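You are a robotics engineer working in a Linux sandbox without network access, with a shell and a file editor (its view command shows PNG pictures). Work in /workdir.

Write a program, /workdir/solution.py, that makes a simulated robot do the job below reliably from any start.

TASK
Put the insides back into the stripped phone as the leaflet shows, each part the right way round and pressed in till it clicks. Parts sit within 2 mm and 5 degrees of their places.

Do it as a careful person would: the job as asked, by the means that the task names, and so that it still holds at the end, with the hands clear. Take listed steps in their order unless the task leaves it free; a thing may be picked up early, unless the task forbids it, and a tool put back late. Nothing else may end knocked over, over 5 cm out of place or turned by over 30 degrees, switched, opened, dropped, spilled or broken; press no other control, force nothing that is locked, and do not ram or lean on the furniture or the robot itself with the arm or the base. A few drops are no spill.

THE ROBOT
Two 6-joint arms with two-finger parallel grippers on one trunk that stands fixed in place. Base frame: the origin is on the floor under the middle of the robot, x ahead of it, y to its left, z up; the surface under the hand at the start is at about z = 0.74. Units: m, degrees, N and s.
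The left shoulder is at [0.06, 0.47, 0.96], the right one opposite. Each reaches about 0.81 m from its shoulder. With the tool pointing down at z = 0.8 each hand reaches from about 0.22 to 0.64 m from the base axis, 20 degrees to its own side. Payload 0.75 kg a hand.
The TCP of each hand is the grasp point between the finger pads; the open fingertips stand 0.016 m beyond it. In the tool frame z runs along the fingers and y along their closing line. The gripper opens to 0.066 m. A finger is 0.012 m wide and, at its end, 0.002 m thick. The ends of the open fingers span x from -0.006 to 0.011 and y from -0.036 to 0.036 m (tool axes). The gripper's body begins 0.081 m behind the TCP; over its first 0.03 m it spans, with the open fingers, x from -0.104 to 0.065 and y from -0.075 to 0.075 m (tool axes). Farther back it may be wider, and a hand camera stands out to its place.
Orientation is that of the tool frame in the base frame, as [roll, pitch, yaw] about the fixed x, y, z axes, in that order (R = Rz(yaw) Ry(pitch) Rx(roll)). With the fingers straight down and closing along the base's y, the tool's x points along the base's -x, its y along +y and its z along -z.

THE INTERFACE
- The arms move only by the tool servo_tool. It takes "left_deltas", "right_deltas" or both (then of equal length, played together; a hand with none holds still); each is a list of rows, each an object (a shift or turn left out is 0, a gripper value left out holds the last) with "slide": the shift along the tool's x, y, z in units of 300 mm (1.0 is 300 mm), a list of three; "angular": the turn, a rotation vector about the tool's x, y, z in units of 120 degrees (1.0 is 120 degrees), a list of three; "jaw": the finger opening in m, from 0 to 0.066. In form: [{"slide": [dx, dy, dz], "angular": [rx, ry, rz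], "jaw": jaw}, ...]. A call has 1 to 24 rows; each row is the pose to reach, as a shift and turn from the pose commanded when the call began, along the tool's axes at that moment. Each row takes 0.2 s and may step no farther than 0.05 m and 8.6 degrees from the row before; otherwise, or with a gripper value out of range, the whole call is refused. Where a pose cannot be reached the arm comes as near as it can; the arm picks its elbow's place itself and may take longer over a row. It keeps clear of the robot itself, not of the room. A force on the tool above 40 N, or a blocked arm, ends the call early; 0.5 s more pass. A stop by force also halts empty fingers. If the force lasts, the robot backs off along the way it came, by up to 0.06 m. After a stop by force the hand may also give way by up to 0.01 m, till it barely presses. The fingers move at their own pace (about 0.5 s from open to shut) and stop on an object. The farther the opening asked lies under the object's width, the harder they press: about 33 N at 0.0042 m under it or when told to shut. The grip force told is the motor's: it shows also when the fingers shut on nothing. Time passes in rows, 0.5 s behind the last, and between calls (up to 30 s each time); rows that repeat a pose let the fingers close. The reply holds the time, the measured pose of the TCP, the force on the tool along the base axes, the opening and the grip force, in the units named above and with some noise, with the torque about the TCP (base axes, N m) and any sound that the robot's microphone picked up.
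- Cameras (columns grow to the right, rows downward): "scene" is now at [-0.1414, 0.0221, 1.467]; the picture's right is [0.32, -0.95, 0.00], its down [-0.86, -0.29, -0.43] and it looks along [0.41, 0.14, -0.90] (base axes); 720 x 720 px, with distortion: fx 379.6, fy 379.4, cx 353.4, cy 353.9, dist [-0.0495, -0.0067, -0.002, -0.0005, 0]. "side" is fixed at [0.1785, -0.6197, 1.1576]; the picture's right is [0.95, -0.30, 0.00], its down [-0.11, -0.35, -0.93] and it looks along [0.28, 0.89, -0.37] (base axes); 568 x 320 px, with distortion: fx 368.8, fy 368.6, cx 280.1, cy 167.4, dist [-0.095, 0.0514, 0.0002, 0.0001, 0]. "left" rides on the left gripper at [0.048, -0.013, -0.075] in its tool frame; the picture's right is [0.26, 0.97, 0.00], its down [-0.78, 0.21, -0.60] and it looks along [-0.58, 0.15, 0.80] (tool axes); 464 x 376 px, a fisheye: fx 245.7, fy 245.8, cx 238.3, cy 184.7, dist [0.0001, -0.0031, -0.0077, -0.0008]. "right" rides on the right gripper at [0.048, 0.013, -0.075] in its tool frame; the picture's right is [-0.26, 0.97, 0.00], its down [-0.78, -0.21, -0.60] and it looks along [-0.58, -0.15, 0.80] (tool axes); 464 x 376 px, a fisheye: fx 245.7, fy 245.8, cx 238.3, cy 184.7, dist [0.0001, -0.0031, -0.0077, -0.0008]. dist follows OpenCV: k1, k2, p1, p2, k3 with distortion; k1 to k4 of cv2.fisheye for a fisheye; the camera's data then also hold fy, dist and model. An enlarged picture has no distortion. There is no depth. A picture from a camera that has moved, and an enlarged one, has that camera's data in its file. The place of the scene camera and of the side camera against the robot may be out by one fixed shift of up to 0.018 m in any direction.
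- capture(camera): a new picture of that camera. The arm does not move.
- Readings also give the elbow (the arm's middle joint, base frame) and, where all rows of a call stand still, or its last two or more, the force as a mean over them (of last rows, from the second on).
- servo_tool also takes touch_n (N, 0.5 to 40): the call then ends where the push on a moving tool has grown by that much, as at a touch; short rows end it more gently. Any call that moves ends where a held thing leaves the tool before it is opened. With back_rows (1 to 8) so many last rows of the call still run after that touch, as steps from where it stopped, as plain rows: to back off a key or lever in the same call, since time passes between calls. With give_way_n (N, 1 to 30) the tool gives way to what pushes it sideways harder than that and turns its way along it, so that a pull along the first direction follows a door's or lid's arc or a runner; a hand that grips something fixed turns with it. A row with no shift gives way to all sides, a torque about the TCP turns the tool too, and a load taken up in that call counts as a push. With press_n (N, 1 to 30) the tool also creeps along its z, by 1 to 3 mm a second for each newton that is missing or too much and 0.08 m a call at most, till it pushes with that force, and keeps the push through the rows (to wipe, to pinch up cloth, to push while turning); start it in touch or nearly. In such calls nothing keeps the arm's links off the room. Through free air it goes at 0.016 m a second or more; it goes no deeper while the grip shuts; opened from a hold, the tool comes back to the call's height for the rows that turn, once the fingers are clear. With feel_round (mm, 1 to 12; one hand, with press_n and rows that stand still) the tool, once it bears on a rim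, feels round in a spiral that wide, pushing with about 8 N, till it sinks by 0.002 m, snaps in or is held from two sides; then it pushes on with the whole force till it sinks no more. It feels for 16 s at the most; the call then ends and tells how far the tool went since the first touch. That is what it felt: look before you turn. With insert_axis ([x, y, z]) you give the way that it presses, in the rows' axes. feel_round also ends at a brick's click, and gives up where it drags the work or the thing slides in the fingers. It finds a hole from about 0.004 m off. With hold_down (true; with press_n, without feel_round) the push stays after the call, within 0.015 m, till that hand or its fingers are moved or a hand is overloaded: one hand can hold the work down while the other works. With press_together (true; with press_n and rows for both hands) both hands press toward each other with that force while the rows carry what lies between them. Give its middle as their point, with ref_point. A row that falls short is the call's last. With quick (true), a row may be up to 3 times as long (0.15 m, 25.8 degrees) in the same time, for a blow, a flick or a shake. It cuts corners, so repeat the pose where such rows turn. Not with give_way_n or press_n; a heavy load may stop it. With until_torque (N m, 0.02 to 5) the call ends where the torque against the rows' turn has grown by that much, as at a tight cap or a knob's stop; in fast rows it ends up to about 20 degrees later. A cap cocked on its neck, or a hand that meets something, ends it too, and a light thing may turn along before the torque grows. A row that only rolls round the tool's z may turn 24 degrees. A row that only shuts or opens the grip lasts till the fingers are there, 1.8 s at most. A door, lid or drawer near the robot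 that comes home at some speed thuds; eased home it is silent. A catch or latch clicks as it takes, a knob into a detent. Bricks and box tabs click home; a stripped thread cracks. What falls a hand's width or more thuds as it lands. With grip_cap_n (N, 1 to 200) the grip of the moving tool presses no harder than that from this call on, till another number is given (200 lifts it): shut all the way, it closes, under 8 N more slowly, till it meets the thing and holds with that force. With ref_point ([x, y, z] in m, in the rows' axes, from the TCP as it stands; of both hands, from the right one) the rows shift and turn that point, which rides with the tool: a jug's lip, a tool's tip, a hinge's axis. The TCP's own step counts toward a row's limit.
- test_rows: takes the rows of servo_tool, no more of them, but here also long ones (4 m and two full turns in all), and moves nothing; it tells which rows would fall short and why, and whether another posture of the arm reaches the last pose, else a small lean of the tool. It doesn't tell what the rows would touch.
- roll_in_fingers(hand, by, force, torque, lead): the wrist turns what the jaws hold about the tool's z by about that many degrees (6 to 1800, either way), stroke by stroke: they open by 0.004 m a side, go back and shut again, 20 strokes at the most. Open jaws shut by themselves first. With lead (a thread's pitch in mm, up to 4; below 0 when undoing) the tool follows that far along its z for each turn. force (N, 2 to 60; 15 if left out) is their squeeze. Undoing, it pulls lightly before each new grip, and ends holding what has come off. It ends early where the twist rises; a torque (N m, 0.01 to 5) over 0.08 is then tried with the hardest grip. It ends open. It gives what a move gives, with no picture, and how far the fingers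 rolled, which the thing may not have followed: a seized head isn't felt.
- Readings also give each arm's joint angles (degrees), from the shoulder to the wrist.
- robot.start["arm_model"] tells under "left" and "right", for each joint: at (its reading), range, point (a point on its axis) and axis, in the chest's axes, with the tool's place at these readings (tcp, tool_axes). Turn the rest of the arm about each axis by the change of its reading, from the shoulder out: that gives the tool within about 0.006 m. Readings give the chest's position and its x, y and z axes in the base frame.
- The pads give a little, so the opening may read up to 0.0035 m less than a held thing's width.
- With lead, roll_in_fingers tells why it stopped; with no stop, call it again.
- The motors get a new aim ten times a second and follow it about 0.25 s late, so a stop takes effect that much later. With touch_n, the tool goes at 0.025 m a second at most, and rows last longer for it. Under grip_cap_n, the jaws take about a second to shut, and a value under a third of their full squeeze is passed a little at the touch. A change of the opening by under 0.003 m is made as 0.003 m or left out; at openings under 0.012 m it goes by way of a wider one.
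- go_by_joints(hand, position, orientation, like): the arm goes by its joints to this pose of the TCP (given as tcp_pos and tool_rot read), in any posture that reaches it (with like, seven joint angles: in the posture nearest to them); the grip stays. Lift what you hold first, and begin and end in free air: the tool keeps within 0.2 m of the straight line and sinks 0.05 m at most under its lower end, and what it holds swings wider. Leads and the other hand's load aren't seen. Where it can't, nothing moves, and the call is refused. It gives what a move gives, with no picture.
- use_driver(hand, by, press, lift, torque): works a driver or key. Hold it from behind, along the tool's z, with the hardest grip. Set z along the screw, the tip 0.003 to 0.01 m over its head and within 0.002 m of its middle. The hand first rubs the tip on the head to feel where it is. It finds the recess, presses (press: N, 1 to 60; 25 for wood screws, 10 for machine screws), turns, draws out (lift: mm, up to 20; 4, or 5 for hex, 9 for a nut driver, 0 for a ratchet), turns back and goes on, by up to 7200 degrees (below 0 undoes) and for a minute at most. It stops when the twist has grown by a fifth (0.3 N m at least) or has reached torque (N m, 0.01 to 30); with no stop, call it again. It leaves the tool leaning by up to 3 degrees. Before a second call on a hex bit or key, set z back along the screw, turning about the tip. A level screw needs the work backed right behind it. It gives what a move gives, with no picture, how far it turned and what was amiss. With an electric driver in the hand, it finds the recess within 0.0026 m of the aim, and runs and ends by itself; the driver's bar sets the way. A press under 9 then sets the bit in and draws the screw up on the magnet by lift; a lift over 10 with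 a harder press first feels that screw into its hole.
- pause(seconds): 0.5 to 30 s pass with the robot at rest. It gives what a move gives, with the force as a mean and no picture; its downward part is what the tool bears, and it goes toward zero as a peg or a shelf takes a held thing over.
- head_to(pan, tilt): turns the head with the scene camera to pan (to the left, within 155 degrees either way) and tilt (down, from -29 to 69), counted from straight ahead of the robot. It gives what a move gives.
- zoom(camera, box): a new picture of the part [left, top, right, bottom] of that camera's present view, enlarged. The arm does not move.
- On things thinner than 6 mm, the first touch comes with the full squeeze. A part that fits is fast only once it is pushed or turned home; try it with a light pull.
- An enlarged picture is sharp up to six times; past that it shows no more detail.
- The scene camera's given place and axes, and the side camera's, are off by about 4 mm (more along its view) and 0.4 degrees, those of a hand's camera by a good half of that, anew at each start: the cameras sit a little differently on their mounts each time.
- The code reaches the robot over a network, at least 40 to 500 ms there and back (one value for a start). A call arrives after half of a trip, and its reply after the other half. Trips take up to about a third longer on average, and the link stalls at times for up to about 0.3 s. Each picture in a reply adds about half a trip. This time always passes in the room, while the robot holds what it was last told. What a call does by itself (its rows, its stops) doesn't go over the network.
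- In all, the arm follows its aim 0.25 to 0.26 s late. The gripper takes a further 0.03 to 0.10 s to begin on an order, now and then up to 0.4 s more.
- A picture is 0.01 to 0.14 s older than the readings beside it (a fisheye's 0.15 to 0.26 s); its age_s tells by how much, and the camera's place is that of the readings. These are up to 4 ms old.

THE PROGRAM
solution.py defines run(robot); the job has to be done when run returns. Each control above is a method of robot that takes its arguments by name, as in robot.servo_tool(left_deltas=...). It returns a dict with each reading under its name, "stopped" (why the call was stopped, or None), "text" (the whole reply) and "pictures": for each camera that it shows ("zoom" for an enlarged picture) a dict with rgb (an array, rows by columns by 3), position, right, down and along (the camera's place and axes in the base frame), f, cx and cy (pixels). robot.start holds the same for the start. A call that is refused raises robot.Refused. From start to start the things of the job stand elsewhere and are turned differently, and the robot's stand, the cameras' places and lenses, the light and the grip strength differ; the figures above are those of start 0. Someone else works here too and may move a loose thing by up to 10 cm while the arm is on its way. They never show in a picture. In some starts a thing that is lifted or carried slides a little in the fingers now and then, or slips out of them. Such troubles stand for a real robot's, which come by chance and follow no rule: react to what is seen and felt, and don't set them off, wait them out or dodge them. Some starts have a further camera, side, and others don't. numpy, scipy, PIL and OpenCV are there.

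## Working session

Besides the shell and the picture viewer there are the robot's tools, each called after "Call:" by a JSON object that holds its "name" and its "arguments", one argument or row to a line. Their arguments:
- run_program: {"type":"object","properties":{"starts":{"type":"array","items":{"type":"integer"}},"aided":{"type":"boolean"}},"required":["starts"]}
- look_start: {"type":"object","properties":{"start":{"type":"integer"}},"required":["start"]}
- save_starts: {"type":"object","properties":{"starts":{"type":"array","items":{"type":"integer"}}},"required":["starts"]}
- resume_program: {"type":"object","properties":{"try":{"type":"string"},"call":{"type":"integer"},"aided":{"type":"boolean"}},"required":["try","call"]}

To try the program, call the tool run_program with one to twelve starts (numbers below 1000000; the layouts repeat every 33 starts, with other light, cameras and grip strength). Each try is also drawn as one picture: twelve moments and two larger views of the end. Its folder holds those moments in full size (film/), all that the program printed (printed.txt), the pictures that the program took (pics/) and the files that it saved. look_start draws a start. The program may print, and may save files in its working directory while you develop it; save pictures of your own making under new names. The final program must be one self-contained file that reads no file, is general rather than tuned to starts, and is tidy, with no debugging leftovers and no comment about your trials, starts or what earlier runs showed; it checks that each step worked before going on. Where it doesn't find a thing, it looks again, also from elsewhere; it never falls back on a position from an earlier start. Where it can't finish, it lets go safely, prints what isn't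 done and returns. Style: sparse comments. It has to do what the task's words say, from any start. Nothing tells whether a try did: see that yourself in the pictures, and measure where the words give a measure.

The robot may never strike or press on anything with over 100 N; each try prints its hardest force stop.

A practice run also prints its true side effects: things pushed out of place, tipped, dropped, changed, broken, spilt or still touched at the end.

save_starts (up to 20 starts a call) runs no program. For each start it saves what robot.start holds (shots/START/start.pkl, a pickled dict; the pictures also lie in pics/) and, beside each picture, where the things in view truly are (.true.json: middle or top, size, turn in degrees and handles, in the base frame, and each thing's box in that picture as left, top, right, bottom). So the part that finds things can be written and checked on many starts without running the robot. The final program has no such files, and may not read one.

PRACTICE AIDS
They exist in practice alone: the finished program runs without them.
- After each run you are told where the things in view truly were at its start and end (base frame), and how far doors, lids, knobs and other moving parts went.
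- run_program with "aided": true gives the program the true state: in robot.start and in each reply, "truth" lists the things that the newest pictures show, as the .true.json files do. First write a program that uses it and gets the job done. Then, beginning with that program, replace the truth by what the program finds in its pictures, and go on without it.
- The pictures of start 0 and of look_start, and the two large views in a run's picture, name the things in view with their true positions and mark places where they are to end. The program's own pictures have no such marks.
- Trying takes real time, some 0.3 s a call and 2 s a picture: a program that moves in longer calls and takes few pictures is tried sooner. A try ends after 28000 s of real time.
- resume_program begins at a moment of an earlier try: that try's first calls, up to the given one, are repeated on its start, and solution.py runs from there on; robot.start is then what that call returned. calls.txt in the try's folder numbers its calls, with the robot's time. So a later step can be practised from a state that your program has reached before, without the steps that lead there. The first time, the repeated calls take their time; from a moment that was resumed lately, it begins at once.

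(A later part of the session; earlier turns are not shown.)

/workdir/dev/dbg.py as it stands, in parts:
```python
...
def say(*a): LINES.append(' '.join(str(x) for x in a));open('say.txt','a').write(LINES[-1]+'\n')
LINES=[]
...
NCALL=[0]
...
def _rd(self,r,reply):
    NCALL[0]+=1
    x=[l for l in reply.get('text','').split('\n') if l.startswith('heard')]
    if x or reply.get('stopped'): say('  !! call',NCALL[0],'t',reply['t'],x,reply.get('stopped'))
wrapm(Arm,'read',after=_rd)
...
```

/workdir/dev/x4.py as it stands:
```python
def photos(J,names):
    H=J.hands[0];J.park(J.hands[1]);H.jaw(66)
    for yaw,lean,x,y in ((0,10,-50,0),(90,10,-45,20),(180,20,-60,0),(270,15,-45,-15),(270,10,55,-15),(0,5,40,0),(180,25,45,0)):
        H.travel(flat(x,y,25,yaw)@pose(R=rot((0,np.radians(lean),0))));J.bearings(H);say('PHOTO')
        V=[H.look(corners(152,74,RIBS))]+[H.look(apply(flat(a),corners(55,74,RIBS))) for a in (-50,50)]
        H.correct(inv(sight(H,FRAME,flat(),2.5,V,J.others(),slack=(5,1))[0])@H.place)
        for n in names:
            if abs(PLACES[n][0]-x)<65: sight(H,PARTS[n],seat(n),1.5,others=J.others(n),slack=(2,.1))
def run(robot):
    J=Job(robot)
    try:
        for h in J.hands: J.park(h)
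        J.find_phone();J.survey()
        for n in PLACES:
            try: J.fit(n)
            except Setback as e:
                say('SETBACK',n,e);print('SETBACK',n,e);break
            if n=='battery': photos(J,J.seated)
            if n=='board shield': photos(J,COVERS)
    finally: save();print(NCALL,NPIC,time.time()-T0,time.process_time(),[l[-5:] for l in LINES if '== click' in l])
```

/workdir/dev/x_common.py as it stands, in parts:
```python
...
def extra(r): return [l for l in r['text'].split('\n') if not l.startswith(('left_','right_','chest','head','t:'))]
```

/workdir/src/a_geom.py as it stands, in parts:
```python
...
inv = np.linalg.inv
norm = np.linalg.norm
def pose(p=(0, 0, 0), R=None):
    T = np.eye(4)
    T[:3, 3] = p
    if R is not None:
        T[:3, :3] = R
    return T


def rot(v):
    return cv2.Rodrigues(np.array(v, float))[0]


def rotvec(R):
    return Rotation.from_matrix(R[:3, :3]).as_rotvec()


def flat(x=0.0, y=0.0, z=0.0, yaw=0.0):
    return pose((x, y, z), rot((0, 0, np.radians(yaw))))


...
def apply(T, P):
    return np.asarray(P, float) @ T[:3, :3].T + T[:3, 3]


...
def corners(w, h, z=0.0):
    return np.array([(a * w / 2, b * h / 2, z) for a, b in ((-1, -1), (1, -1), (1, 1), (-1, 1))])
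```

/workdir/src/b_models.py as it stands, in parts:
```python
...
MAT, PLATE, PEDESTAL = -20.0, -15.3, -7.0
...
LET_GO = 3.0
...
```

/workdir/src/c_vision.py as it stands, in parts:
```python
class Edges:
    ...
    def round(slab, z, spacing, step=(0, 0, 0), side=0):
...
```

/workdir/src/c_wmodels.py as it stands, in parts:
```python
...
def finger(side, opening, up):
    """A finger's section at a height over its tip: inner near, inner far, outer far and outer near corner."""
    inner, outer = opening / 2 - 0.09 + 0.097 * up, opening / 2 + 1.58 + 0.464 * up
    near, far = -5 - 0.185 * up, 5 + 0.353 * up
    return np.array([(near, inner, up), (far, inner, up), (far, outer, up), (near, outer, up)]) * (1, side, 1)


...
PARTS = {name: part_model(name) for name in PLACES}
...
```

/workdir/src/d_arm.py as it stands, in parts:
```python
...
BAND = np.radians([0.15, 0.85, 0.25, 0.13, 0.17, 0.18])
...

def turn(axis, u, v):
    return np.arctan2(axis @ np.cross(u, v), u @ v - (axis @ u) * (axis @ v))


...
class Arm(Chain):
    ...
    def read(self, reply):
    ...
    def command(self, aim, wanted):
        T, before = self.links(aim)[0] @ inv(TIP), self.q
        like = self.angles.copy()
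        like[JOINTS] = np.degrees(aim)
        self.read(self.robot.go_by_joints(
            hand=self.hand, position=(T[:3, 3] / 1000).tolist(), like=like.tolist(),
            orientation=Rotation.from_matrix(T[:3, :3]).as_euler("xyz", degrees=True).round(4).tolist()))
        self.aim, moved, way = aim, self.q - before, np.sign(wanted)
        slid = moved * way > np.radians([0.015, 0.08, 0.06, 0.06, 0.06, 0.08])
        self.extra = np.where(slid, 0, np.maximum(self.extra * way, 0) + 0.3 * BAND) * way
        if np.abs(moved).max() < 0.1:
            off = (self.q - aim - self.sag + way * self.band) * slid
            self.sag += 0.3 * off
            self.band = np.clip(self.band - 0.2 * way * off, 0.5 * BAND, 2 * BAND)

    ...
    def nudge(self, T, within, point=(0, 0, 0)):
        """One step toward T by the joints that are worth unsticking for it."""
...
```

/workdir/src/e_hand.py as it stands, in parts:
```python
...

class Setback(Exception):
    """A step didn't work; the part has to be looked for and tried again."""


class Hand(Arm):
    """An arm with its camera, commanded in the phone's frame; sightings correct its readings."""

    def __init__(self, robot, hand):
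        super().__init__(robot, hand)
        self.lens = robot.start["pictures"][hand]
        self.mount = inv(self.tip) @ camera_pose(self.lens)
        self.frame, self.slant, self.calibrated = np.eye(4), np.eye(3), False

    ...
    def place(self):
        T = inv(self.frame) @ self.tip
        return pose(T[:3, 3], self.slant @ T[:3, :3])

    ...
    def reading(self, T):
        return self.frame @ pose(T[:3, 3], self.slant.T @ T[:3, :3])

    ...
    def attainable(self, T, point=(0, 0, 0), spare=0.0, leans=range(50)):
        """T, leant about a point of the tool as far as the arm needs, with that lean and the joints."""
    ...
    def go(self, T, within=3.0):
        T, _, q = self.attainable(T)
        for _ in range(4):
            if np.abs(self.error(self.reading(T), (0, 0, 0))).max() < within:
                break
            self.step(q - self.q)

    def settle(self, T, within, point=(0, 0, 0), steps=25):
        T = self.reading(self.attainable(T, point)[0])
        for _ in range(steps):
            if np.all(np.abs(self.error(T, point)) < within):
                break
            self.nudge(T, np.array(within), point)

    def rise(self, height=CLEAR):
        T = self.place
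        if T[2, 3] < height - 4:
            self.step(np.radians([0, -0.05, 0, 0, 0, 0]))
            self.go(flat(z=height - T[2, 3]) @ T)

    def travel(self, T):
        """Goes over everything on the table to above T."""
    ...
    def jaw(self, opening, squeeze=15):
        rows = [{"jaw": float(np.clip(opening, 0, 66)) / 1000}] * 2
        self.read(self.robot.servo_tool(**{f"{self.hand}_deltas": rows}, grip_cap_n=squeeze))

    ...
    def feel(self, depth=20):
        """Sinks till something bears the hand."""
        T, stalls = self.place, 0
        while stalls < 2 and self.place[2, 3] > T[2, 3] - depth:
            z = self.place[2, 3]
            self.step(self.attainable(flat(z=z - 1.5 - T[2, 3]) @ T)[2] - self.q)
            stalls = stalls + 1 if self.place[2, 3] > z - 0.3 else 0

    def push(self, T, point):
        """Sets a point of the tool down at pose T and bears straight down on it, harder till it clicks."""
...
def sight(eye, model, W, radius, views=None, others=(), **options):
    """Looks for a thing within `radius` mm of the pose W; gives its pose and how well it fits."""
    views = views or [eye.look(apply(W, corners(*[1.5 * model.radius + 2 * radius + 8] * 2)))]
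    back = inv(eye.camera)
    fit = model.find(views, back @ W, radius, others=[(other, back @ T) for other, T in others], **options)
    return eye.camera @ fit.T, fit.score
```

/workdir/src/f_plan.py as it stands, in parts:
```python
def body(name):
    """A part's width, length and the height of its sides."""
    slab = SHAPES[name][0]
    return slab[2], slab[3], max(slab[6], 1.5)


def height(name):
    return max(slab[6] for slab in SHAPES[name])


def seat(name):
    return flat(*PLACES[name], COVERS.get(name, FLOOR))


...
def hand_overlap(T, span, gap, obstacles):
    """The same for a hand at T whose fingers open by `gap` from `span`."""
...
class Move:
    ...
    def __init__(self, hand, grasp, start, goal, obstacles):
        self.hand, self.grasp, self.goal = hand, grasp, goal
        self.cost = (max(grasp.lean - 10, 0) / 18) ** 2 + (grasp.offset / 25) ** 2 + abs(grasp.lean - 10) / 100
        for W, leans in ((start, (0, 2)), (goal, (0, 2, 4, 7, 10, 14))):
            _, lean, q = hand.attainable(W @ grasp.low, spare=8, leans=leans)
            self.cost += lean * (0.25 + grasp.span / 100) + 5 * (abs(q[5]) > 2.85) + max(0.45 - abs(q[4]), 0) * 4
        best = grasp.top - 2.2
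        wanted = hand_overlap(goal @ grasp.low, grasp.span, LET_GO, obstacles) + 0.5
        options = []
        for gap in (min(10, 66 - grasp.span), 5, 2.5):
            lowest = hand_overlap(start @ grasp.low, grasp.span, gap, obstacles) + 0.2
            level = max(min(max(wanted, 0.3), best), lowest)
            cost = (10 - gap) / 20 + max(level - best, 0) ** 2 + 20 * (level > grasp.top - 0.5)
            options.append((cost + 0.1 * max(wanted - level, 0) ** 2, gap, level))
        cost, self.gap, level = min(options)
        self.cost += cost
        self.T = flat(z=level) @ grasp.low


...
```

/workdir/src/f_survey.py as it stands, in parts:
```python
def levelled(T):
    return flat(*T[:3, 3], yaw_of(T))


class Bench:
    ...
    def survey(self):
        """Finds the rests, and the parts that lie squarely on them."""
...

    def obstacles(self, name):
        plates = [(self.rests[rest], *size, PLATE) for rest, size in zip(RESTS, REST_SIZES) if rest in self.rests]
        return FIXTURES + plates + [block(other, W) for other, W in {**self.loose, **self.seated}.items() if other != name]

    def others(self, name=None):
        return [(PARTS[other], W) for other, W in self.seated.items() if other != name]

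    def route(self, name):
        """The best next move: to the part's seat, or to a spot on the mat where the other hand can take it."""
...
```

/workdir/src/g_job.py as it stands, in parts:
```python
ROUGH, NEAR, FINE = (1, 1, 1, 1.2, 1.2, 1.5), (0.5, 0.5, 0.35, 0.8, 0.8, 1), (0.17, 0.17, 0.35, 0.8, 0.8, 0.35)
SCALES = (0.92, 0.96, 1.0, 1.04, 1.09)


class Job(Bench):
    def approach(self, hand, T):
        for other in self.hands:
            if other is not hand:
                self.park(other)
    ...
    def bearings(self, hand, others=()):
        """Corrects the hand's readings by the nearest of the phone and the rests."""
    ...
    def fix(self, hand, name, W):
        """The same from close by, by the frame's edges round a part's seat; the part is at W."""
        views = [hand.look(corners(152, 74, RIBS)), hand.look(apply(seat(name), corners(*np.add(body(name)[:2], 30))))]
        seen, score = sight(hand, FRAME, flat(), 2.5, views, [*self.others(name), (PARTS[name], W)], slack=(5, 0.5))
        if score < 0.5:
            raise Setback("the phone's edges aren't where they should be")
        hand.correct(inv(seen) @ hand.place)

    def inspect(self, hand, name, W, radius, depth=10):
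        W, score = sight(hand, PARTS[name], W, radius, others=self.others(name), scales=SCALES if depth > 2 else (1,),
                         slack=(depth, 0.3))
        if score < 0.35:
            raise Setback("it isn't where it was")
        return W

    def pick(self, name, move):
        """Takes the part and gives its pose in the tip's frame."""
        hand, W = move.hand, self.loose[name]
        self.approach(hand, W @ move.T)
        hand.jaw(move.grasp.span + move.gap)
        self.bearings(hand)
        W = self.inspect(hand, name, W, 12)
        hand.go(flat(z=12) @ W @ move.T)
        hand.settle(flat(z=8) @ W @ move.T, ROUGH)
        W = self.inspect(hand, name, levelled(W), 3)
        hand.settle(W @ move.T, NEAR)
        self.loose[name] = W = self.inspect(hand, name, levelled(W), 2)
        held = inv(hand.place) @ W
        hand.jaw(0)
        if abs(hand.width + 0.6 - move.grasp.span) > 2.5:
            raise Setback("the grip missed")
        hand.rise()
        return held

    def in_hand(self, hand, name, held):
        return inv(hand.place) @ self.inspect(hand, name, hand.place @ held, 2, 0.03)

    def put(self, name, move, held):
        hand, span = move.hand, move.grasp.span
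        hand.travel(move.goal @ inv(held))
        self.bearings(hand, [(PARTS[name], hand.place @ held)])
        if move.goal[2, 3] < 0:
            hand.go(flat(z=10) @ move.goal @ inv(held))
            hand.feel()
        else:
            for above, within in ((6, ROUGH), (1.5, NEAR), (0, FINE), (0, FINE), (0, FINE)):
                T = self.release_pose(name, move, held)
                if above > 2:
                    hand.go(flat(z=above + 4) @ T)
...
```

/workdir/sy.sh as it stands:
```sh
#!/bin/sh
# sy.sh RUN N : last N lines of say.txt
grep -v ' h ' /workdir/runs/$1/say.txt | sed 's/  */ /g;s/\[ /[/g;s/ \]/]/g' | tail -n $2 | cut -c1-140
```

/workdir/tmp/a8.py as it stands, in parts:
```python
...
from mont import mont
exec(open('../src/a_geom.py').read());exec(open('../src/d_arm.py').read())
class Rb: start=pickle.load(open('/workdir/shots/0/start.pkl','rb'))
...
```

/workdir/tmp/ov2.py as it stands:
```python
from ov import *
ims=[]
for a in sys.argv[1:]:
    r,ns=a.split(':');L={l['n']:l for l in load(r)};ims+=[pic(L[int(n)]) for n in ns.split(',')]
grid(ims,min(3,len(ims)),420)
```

View /workdir/tmp/m.png

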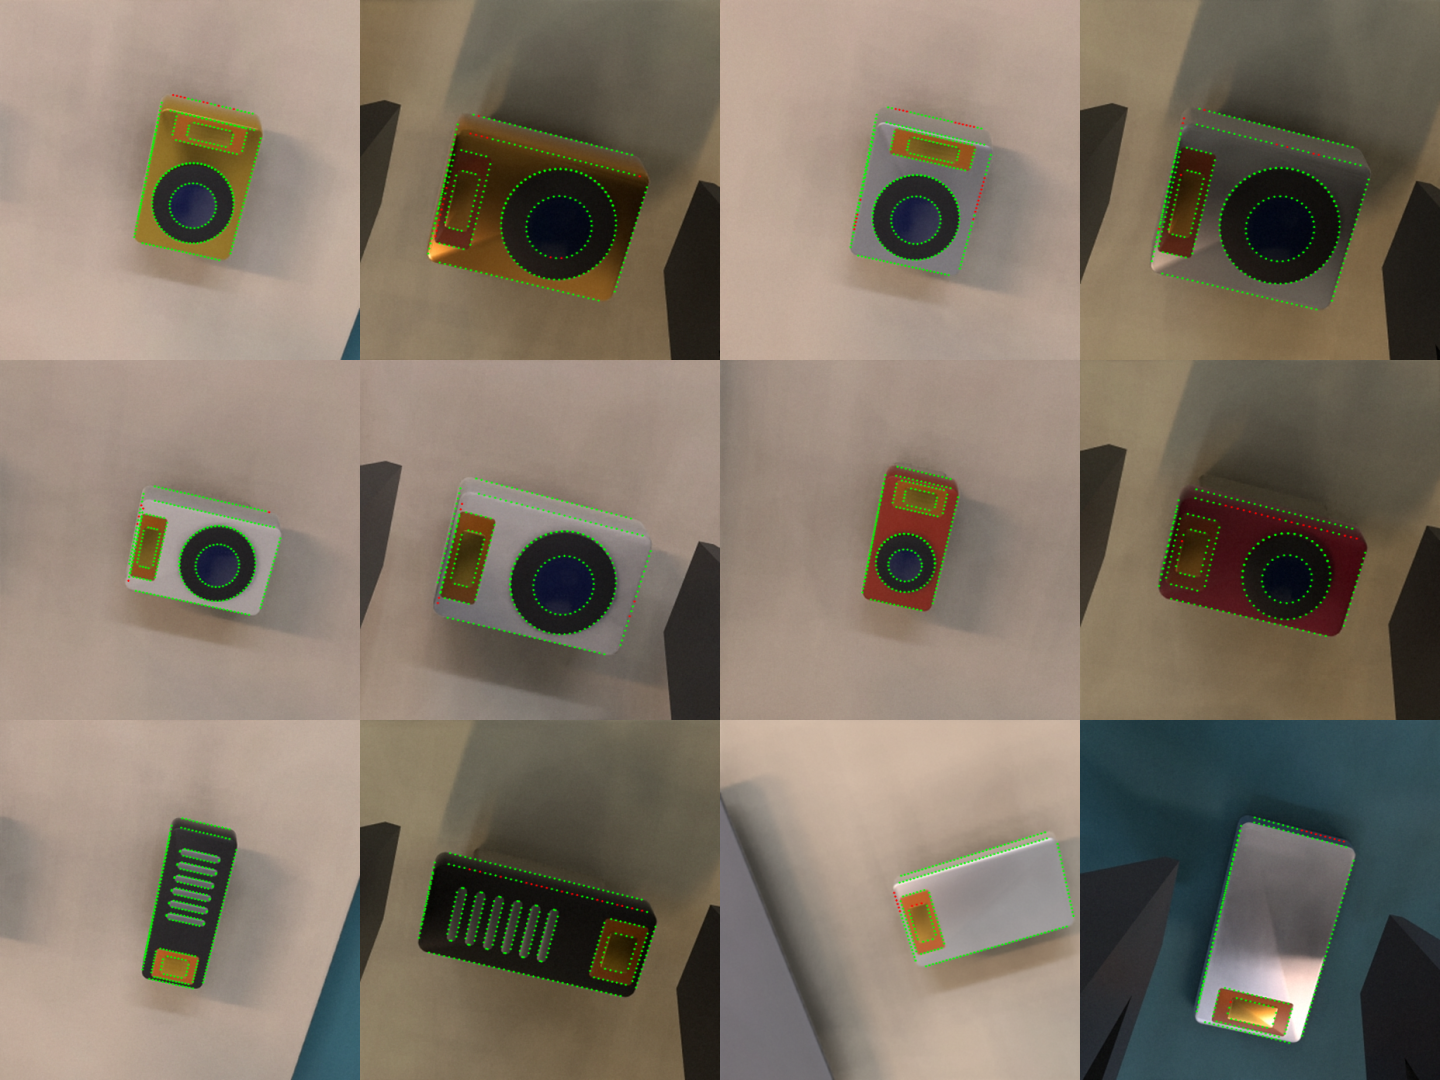

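```bash
cd /workdir && python3 - <<'E'
s=open('src/d_arm.py').read()
s=s.replace("np.where(slid, 0, np.maximum(self.extra * way, 0) + 0.3 * BAND) * way","np.where(slid, 0, np.clip(self.extra * way, 0, 0.007) + 0.3 * BAND) * way")
s=s.replace('''        self.read(self.robot.go_by_joints(
            hand=self.hand, position=(T[:3, 3] / 1000).tolist(), like=like.tolist(),
            orientation=Rotation.from_matrix(T[:3, :3]).as_euler("xyz", degrees=True).round(4).tolist()))
''','''        try:
            self.read(self.robot.go_by_joints(
                hand=self.hand, position=(T[:3, 3] / 1000).tolist(), like=like.tolist(),
                orientation=Rotation.from_matrix(T[:3, :3]).as_euler("xyz", degrees=True).round(4).tolist()))
        except self.robot.Refused as refusal:
            raise Setback(str(refusal)) from refusal
        if self.reply["stopped"]:
            self.aim = self.q
            raise Setback(self.reply["stopped"])
''')
s=s.replace('''def turn(axis''','''class Setback(Exception):
    """A step didn't work."""


def turn(axis''')
open('src/d_arm.py','w').write(s)

s=open('src/e_hand.py').read()
a=s.index('class Setback');b=s.index('class Hand')
s=s[:a]+s[b:]
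a=s.index('    def settle');b=s.index('    def rise')
s=s[:a]+'''    def settle(self, T, within, point=(0, 0, 0)):
        """Creeps to T; gives False where something bears the hand before it gets there."""
        T, stalls = self.reading(self.attainable(T, point)[0]), 0
        for _ in range(25):
            error = self.error(T, point)
            if np.all(np.abs(error) < within) or stalls > 2:
                break
            self.nudge(T, np.array(within), point)
            stalls = stalls + 1 if self.error(T, point)[2] < min(error[2] + 0.15, -within[2]) and self.extra[1] > 0 else 0
        return stalls <= 2

'''+s[b:]
open('src/e_hand.py','w').write(s)

s=open('src/f_survey.py').read()
s=s.replace('''    def obstacles(''','''    def search(self, name, last):
        """Looks all over the bench for a part, beginning where it was last."""
        self.survey()
        tiles = [last[:2, 3]] + sorted(itertools.product(range(-300, 301, 150), (-150, 0, 150)),
                                       key=lambda tile: norm(tile - last[:2, 3]))
        best = 0.4
        for tile in tiles if name not in self.loose else ():
            W, score = sight(self.head, PARTS[name], flat(*tile, -10), 85, turn=180, slack=(10, 3), count=6)
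            if score > best and all(norm((W - T)[:2, 3]) > 6 for other, T in self.loose.items() if other != name):
                self.loose[name], best = levelled(W), score
            if best > 0.55:
                break
        if name not in self.loose:
            raise Setback("it isn't to be seen")

    def obstacles(''')
open('src/f_survey.py','w').write(s)
s=open('src/f_plan.py').read()
s=s.replace("LET_GO, obstacles) + 0.5","LET_GO, obstacles) + HEADROOM")
open('src/f_plan.py','w').write(s)

s=open('src/g_job.py').read()
s=s[:s.index('    def inspect')]+'''    def inspect(self, hand, name, W, radius, depth=10):
        """The part's pose; where it isn't as expected, it is sought farther off, turned and tilted."""
        options = dict(others=self.others(name), scales=SCALES if depth > 2 else (1,), slack=(depth, 0.3))
        seen, score = sight(hand, PARTS[name], W, radius, **options)
        for radius, turn in ((8, 20), (35, 180)):
            if score < 0.52:
                options.update(scales=SCALES[::2], slack=(10, 10), turn=turn)
                seen, score = max((seen, score + 0.03), sight(hand, PARTS[name], W, radius, **options), key=lambda s: s[1])
        if score < 0.42:
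            self.loose.pop(name, None)
            raise Setback("it isn't where it was")
        self.loose[name] = seen
        return seen

    def pick(self, name, move):
        """Takes the part and gives its pose in the tip's frame."""
        hand, planned = move.hand, self.loose[name]
        self.approach(hand, planned @ move.T)
        hand.jaw(move.grasp.span + move.gap)
        self.bearings(hand)
        W = self.inspect(hand, name, planned, 12)
        if not near(W, planned, 8, 8):
            raise Setback("it has moved")
        hand.go(flat(z=12) @ W @ move.T)
        hand.settle(flat(z=8) @ W @ move.T, ROUGH)
        W = self.inspect(hand, name, W, 4)
        if W[2, 3] < PEDESTAL - 4:
            hand.settle(flat(z=3) @ W @ move.T, ROUGH)
            hand.feel()
            ground = min(apply(hand.place, finger(side, hand.width, 0))[:, 2].min() for side in (-1, 1))
            ray = (W - hand.camera)[:3, 3]
            W = self.inspect(hand, name, pose(ray * (ground - W[2, 3]) / ray[2]) @ W, 2, 0.03)
            hand.settle(W @ move.T, NEAR)
        else:
            hand.settle(W @ move.T, NEAR)
            W = self.inspect(hand, name, W, 2)
        held = inv(hand.place) @ W
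        if not near(hand.place, W @ move.T, 3, 5):
            raise Setback("it has moved")
        hand.jaw(0)
        if abs(hand.width + 0.6 - move.grasp.span) > 2.5:
            hand.jaw(move.grasp.span + move.gap)
            raise Setback("the grip missed")
        hand.rise()
        return held

    def put(self, name, move, held):
        hand = move.hand
        hand.travel(move.goal @ inv(held))
        self.bearings(hand, [(PARTS[name], hand.place @ held)])
        if move.goal[2, 3] < 0:
            hand.go(flat(z=10) @ move.goal @ inv(held))
            hand.feel()
        else:
            hand.go(flat(z=10) @ self.release_pose(name, move, held))
            raised = 0
            for above, within in [(5, ROUGH), (1, NEAR)] + 5 * [(0, FINE)]:
                if not hand.settle(flat(z=above + raised) @ self.release_pose(name, move, held), within, held[:3, 3]):
                    raised = (hand.place - self.release_pose(name, move, held))[2, 3] + 0.8
                held = inv(hand.place) @ self.inspect(hand, name, hand.place @ held, 2, 0.03)
                self.fix(hand, name, hand.place @ held)
                error = hand.error(hand.reading(flat(z=raised) @ self.release_pose(name, move, held)), held[:3, 3])
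                if np.all(np.abs(error) < 1.3 * np.array(FINE)):
                    break
        self.loose[name] = levelled(hand.place @ held)
        hand.jaw(hand.width + LET_GO + 0.2)
        hand.rise()

    def release_pose(self, name, move, held):
        T = move.hand.attainable(move.goal @ inv(held), held[:3, 3], spare=2)[0]
        lowest = apply(T @ held, corners(*body(name)[:2]))[:, 2].min()
        fingers = hand_overlap(T, move.grasp.span, LET_GO, self.obstacles(name))
        return flat(z=max(move.goal[2, 3] - lowest, fingers + HEADROOM)) @ T

    def pressing_pose(self, name):
        """The hand that best presses a part, and its pose with the fingers' ends on the part's middle."""
        spot, options = flat(z=height(name) + 1) @ seat(name), []
        for hand, yaw in itertools.product(self.hands, (0, 90, 180, 270)):
            try:
                T, lean, q = hand.attainable(spot @ flat(yaw=yaw) @ pose(R=rot((0, 0.17, 0))) @ pose(-NAIL), NAIL, 18)
            except Setback:
                continue
            if hand_overlap(flat(z=0.5) @ T, 0, 0, self.obstacles(name)) < 0 and abs(q[5]) < 2.85:
                options.append((lean / 10 + np.abs(q - hand.q) @ (3, 1, 1, 0.3, 0.3, 0.3), hand, T))
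        if not options:
            raise Setback("no hand can press it")
        return min(options, key=lambda option: option[0])[1:]

    def press(self, name):
        hand, T = self.pressing_pose(name)
        self.approach(hand, T)
        hand.jaw(66)
        self.bearings(hand, [(PARTS[name], seat(name))])
        hand.go(flat(z=14) @ T)
        hand.settle(flat(z=9) @ T, ROUGH, NAIL)
        self.fix(hand, name, seat(name))
        if not near(self.inspect(hand, name, flat(z=1) @ seat(name), 4, 0.03), seat(name), 1.3, 5):
            raise Setback("it lies beside its seat")
        hand.jaw(0)
        clicked = hand.push(T, NAIL)
        hand.rise(T[2, 3] + 14)
        if not clicked:
            raise Setback("it didn't click")
        self.seated[name] = seat(name)
        del self.loose[name]

    def recover(self):
        """Lifts the hands, and sets down on the mat whatever one still holds."""
        for hand in self.hands:
            try:
                hand.rise()
                if hand.width > 5 and hand.squeeze > 5:
                    spot = pose((25, -120, MAT + 15), hand.place[:3, :3])
                    hand.travel(spot)
                    hand.go(spot)
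                    hand.feel()
                    hand.jaw(hand.width + 8)
                    hand.rise()
            except Setback as trouble:
                print(f"{hand.hand} hand: {trouble}")

    def fit(self, name):
        last = flat()
        for _ in range(12):
            try:
                if name not in self.loose:
                    self.search(name, last)
                last = self.loose[name]
                if near(last, seat(name), 1.3, 5):
                    self.press(name)
                    return True
                move = self.route(name)
                held = self.pick(name, move)
                try:
                    self.put(name, move, held)
                except Setback:
                    last = move.hand.place
                    self.loose.pop(name, None)
                    raise
            except Setback as trouble:
                print(f"{name}: {trouble}")
                self.recover()
        return False
'''
s=s.replace('''SCALES = (0.92, 0.96, 1.0, 1.04, 1.09)
''','''SCALES = (0.92, 0.96, 1.0, 1.04, 1.09)
NAIL = np.array([5.0, 0, 0])


def near(T, U, distance, angle):
    return norm((T - U)[:2, 3]) < distance and np.degrees(norm(rotvec(inv(T) @ U))) < angle
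''')
open('src/g_job.py','w').write(s)
s=open('dev/dbg.py').read()
s=s.replace("x,reply.get('stopped'))","x,(reply.get('stopped') or '')[:60],round(self.width,1))")
s+='''_print=print
def print(*a): say('>>>>',*a)
'''
open('dev/dbg.py','w').write(s)
s=open('dev/x4.py').read()
s=s.replace('''            try: J.fit(n)
            except Setback as e:
                say('SETBACK',n,e);print('SETBACK',n,e);break
''','''            if not J.fit(n): break
''').replace("print(NCALL,NPIC,time.time()-T0,time.process_time(),[l[-5:] for l in LINES if '== click' in l])","_print(len(J.seated),'seated; setbacks',sum('>>>>' in l for l in LINES),'real',round(time.time()-T0))")
open('dev/x4.py','w').write(s)
E
echo 'HEADROOM = 1.2' >> src/b_models.py; ./mk.sh dev/dbg.py dev/x4.py
```

```text
(no output)
```

Call:
{"name": "run_program", "arguments": {
  "starts": [0,3,4],
  "aided": true
}}

```text
start 0: the program ran to its end; ended at 1282 s after 1671 calls; force stops 0; side effects: none; picture: runs/027_start0/film.png
truly, at the start (base frame, m): main board middle [0.423, 0.318, 0.755], turned -85.0 degrees; charging board middle [0.404, -0.053, 0.755], turned -86.0 degrees; earpiece middle [0.415, 0.403, 0.755], turned -85.0 degrees; front camera middle [0.418, 0.368, 0.756], turned -85.0 degrees; main camera middle [0.344, 0.302, 0.757], turned -85.0 degrees; wide camera middle [0.336, 0.391, 0.756], turned -85.0 degrees; zoom camera middle [0.34, 0.346, 0.756], turned 5.0 degrees; loudspeaker middle [0.324, -0.061, 0.755], turned -86.0 degrees; vibration motor middle [0.327, -0.106, 0.755], turned 4.0 degrees; phone battery middle [0.409, -0.127, 0.755], turned -86.0 degrees; board shield middle [0.502, 0.325, 0.754], turned -85.0 degrees; speaker cover middle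 [0.33, -0.15, 0.754], turned -86.0 degrees; charging coil middle [0.496, 0.395, 0.754], turned -85.0 degrees; stripped phone frame middle [0.44, 0.13, 0.764], turned -86.0 degrees; short parts rest middle [0.372, -0.103, 0.747], turned -86.0 degrees; long parts rest middle [0.419, 0.354, 0.747], turned -85.0 degrees
truly, at the end (base frame, m): main board middle [0.426, 0.174, 0.765], turned -85.0 degrees; charging board middle [0.444, 0.063, 0.765], turned -86.0 degrees; earpiece middle [0.435, 0.198, 0.766], turned -86.0 degrees; front camera middle [0.412, 0.196, 0.766], turned -85.0 degrees; main camera middle [0.459, 0.197, 0.767], turned -85.0 degrees; wide camera middle [0.46, 0.181, 0.767], turned -85.0 degrees; zoom camera middle [0.461, 0.166, 0.767], turned -86.0 degrees; loudspeaker middle [0.428, 0.076, 0.765], turned -86.0 degrees; vibration motor middle [0.462, 0.078, 0.765], turned -84.0 degrees; phone battery middle [0.44, 0.12, 0.765], turned -86.0 degrees; board shield middle [0.426, 0.174, 0.768], turned -86.0 degrees; speaker cover middle [0.444, 0.071, 0.768], turned -85.0 degrees; charging coil middle [0.44, 0.12, 0.768], turned -86.0 degrees; stripped phone frame middle [0.439, 0.13, 0.764], turned -86.0 degrees; short parts rest middle [0.372, -0.103, 0.747], turned -86.0 degrees; leaflet middle [0.7, 0.099, 0.871], turned -89.0 degrees
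13 seated; setbacks 7 real 1116

start 3: the program ran to its end; ended at 1660 s after 2112 calls; force stops 0; side effects: none; picture: runs/027_start3/film.png
truly, at the start (base frame, m): main board middle [0.504, 0.271, 0.752], turned -88.0 degrees; charging board middle [0.467, -0.069, 0.752], turned -87.0 degrees; earpiece middle [0.501, 0.357, 0.752], turned -88.0 degrees; main camera middle [0.424, 0.26, 0.753], turned -88.0 degrees; wide camera middle [0.421, 0.35, 0.753], turned -88.0 degrees; zoom camera middle [0.423, 0.305, 0.753], turned 2.0 degrees; loudspeaker middle [0.387, -0.077, 0.752], turned -87.0 degrees; vibration motor middle [0.39, -0.121, 0.752], turned 3.0 degrees; phone battery middle [0.471, -0.143, 0.752], turned -87.0 degrees; board shield middle [0.584, 0.274, 0.751], turned -88.0 degrees; speaker cover middle [0.392, -0.165, 0.751], turned -87.0 degrees; charging coil middle [0.582, 0.344, 0.751], turned -88.0 degrees; short parts rest middle [0.435, -0.119, 0.743], turned -87.0 degrees; stripped phone frame middle [0.511, 0.1, 0.761], turned -89.0 degrees; long parts rest middle [0.503, 0.307, 0.743], turned -88.0 degrees; green lead middle [0.385, -0.33, 0.739]
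truly, at the end (base frame, m): main board middle [0.5, 0.145, 0.762], turned -89.0 degrees; charging board middle [0.51, 0.033, 0.762], turned -90.0 degrees; earpiece middle [0.51, 0.169, 0.762], turned -89.0 degrees; main camera middle [0.533, 0.166, 0.764], turned -90.0 degrees; wide camera middle [0.534, 0.15, 0.763], turned -87.0 degrees; zoom camera middle [0.534, 0.135, 0.763], turned -89.0 degrees; loudspeaker middle [0.495, 0.047, 0.762], turned -89.0 degrees; vibration motor middle [0.529, 0.047, 0.762], turned -89.0 degrees; phone battery middle [0.51, 0.091, 0.762], turned -89.0 degrees; board shield middle [0.5, 0.145, 0.765], turned -89.0 degrees; speaker cover middle [0.51, 0.041, 0.765], turned -89.0 degrees; charging coil middle [0.51, 0.091, 0.765], turned -90.0 degrees; stripped phone frame middle [0.51, 0.1, 0.761], turned -89.0 degrees; short parts rest middle [0.435, -0.119, 0.743], turned -87.0 degrees; long parts rest middle [0.504, 0.307, 0.743], turned -88.0 degrees; yellow lead middle [0.386, -0.476, 0.739]
13 seated; setbacks 2 real 1382

start 4: the program ran to its end; ended at 2128 s after 1990 calls; force stops 0; side effects: none; picture: runs/027_start4/film.png
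truly, at the start (base frame, m): main board middle [0.355, 0.287, 0.754], turned -83.0 degrees; charging board middle [0.41, -0.051, 0.754], turned -83.0 degrees; earpiece middle [0.344, 0.372, 0.755], turned -83.0 degrees; front camera middle [0.349, 0.336, 0.755], turned -83.0 degrees; main camera middle [0.277, 0.267, 0.756], turned -83.0 degrees; wide camera middle [0.265, 0.357, 0.756], turned -83.0 degrees; zoom camera middle [0.271, 0.312, 0.756], turned 7.0 degrees; loudspeaker middle [0.331, -0.063, 0.754], turned -83.0 degrees; vibration motor middle [0.336, -0.108, 0.754], turned 7.0 degrees; phone battery middle [0.418, -0.124, 0.755], turned -83.0 degrees; board shield middle [0.434, 0.297, 0.753], turned -83.0 degrees; speaker cover middle [0.341, -0.151, 0.753], turned -83.0 degrees; charging coil middle [0.425, 0.366, 0.753], turned -83.0 degrees; stripped phone frame middle [0.383, 0.117, 0.763], turned -85.0 degrees; short parts rest middle [0.38, -0.102, 0.746], turned -83.0 degrees; long parts rest middle [0.35, 0.322, 0.746], turned -83.0 degrees
truly, at the end (base frame, m): main board middle [0.37, 0.161, 0.764], turned -85.0 degrees; charging board middle [0.389, 0.05, 0.764], turned -85.0 degrees; earpiece middle [0.378, 0.185, 0.765], turned -85.0 degrees; front camera middle [0.356, 0.183, 0.765], turned -85.0 degrees; main camera middle [0.402, 0.184, 0.766], turned -86.0 degrees; wide camera middle [0.404, 0.168, 0.766], turned -85.0 degrees; zoom camera middle [0.405, 0.153, 0.766], turned -89.0 degrees; loudspeaker middle [0.373, 0.063, 0.764], turned -85.0 degrees; vibration motor middle [0.407, 0.066, 0.764], turned -85.0 degrees; phone battery middle [0.384, 0.108, 0.765], turned -85.0 degrees; board shield middle [0.37, 0.161,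 0.767], turned -86.0 degrees; speaker cover middle [0.388, 0.058, 0.767], turned -85.0 degrees; charging coil middle [0.384, 0.108, 0.768], turned -85.0 degrees; stripped phone frame middle [0.383, 0.117, 0.763], turned -85.0 degrees; short parts rest middle [0.38, -0.102, 0.746], turned -83.0 degrees; long parts rest middle [0.35, 0.322, 0.746], turned -83.0 degrees
13 seated; setbacks 1 real 1791
```

```bash
cd /workdir && git init -q 2>/dev/null; mkdir -p bak && cp -r src bak/src027; rm -rf .git; for s in 0 3 4; do echo "--- $s"; ./sy.sh 027_start$s 3000 | grep -v snap | grep -B3 -E '>>>>' | cut -c1-110; done
```

```text
--- 0
 held [-0.46 -0.13 -0. -0.61 0.03 -0.07]
 v13 l phone r35 s0.80 [-2.16 3.42 -0.52 0.28 0.27 0.15]
 !! call 25 t 38.9 [] stopped (left hand): the held thing left the tool; the comma 18.9
>>>> main board: stopped (left hand): the held thing left the tool; the commanded pose is now the measured one
## PICK main board l yaw90 lean10 off0 h-0.2 gap10 cost0.0 to [-45. -9.5 5.9] t 44.7 real 63
 v18 l phone r35 s0.82 [-0.07 -0.24 0.14 -0.04 -0.03 0.04]
 v19 l main b r12 s0.75 [-2.33 9.17 -11.35 -0.05 0.17 0.04]
>>>> main board: it has moved
--
 v176 l vibrat r4 s0.84 [0.54 -0.71 -0.03 0.01 -0.24 -0.08]
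 feel [4.95 -149.04 -18.95]
 v177 l vibrat r2 s0.87 [-0.08 -0.3 -0.01 0.02 -0.36 -0.02]
>>>> vibration motor: the grip missed
--
 v178 l phone r35 s0.69 [-3.09 6.37 -0.21 -0.19 -0.65 -0.46]
 v179 l vibrat r12 s0.88 [0.46 -2.59 -0.39 -0.17 -0.02 0.83]
 v180 l vibrat r4 s0.56 [2.03 -2. -1.99 0.07 -0.25 -0.38]
>>>> vibration motor: it found no way there; nothing moved
--
 v186 l vibrat r2 s0.85 [0.37 -0.36 -0. -0. 0.23 -0.04]
 v187 l frame r2 s0.98 [-0.44 0.81 0.15 -1.04 -0.04 0.13]
 !! call 641 t 662.3 [] stopped (left hand): the held thing left the tool; the comma 10.2
>>>> vibration motor: stopped (left hand): the held thing left the tool; the commanded pose is now the measure
--
 v195 l vibrat r4 s0.82 [0.24 -0.41 -1.06 -0.01 -0.44 -0.02]
 settle 18 [0.19 -0.12 0.3 0.34 -0.03 0.4]
 v196 l vibrat r2 s0.76 [0.37 0.18 -0.1 -0.01 -0.43 0.]
>>>> vibration motor: the grip missed
--
 v198 l vibrat r12 s0.89 [-0.76 1.49 2.39 0.16 0.39 0.12]
 v199 l vibrat r4 s0.88 [-0.46 0.2 -0.18 0.13 0.47 0.17]
 v200 l vibrat r2 s0.87 [-0.04 -0.01 0.31 -0.21 0.38 0.14]
>>>> vibration motor: the grip missed
--- 3
 feel [-171.8 -2.16 -22.7]
 v12 l main b r2 s0.18 [1.3 0.24 -0. 0.03 0.09 0.14]
 v13 l main b r8 s0.75 [1.66 -4.24 12.26 -0.04 0.01 -0.04]
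>>>> main board: the grip missed
--
 settle 25 [0.02 0.2 -0.72 0.1 0.58 0.06]
 !! call 1292 t 1314.8 [] stopped in row 2 (left hand): the held thing left the tool; 30.1
 grip 30.1 0.1
>>>> speaker cover: the grip missed
--- 4
 v400 r phone r35 s0.73 [-1.39 -0.9 -1.22 -0.59 0.32 0.09]
 v401 r frame r2 s0.86 [0.73 0.18 0.7 0.15 -0.09 0.1]
 v403 r speake r4 s0.81 [-0.36 -0.34 0. -0.01 0.08 -5.52]
>>>> speaker cover: it lies beside its seat
```

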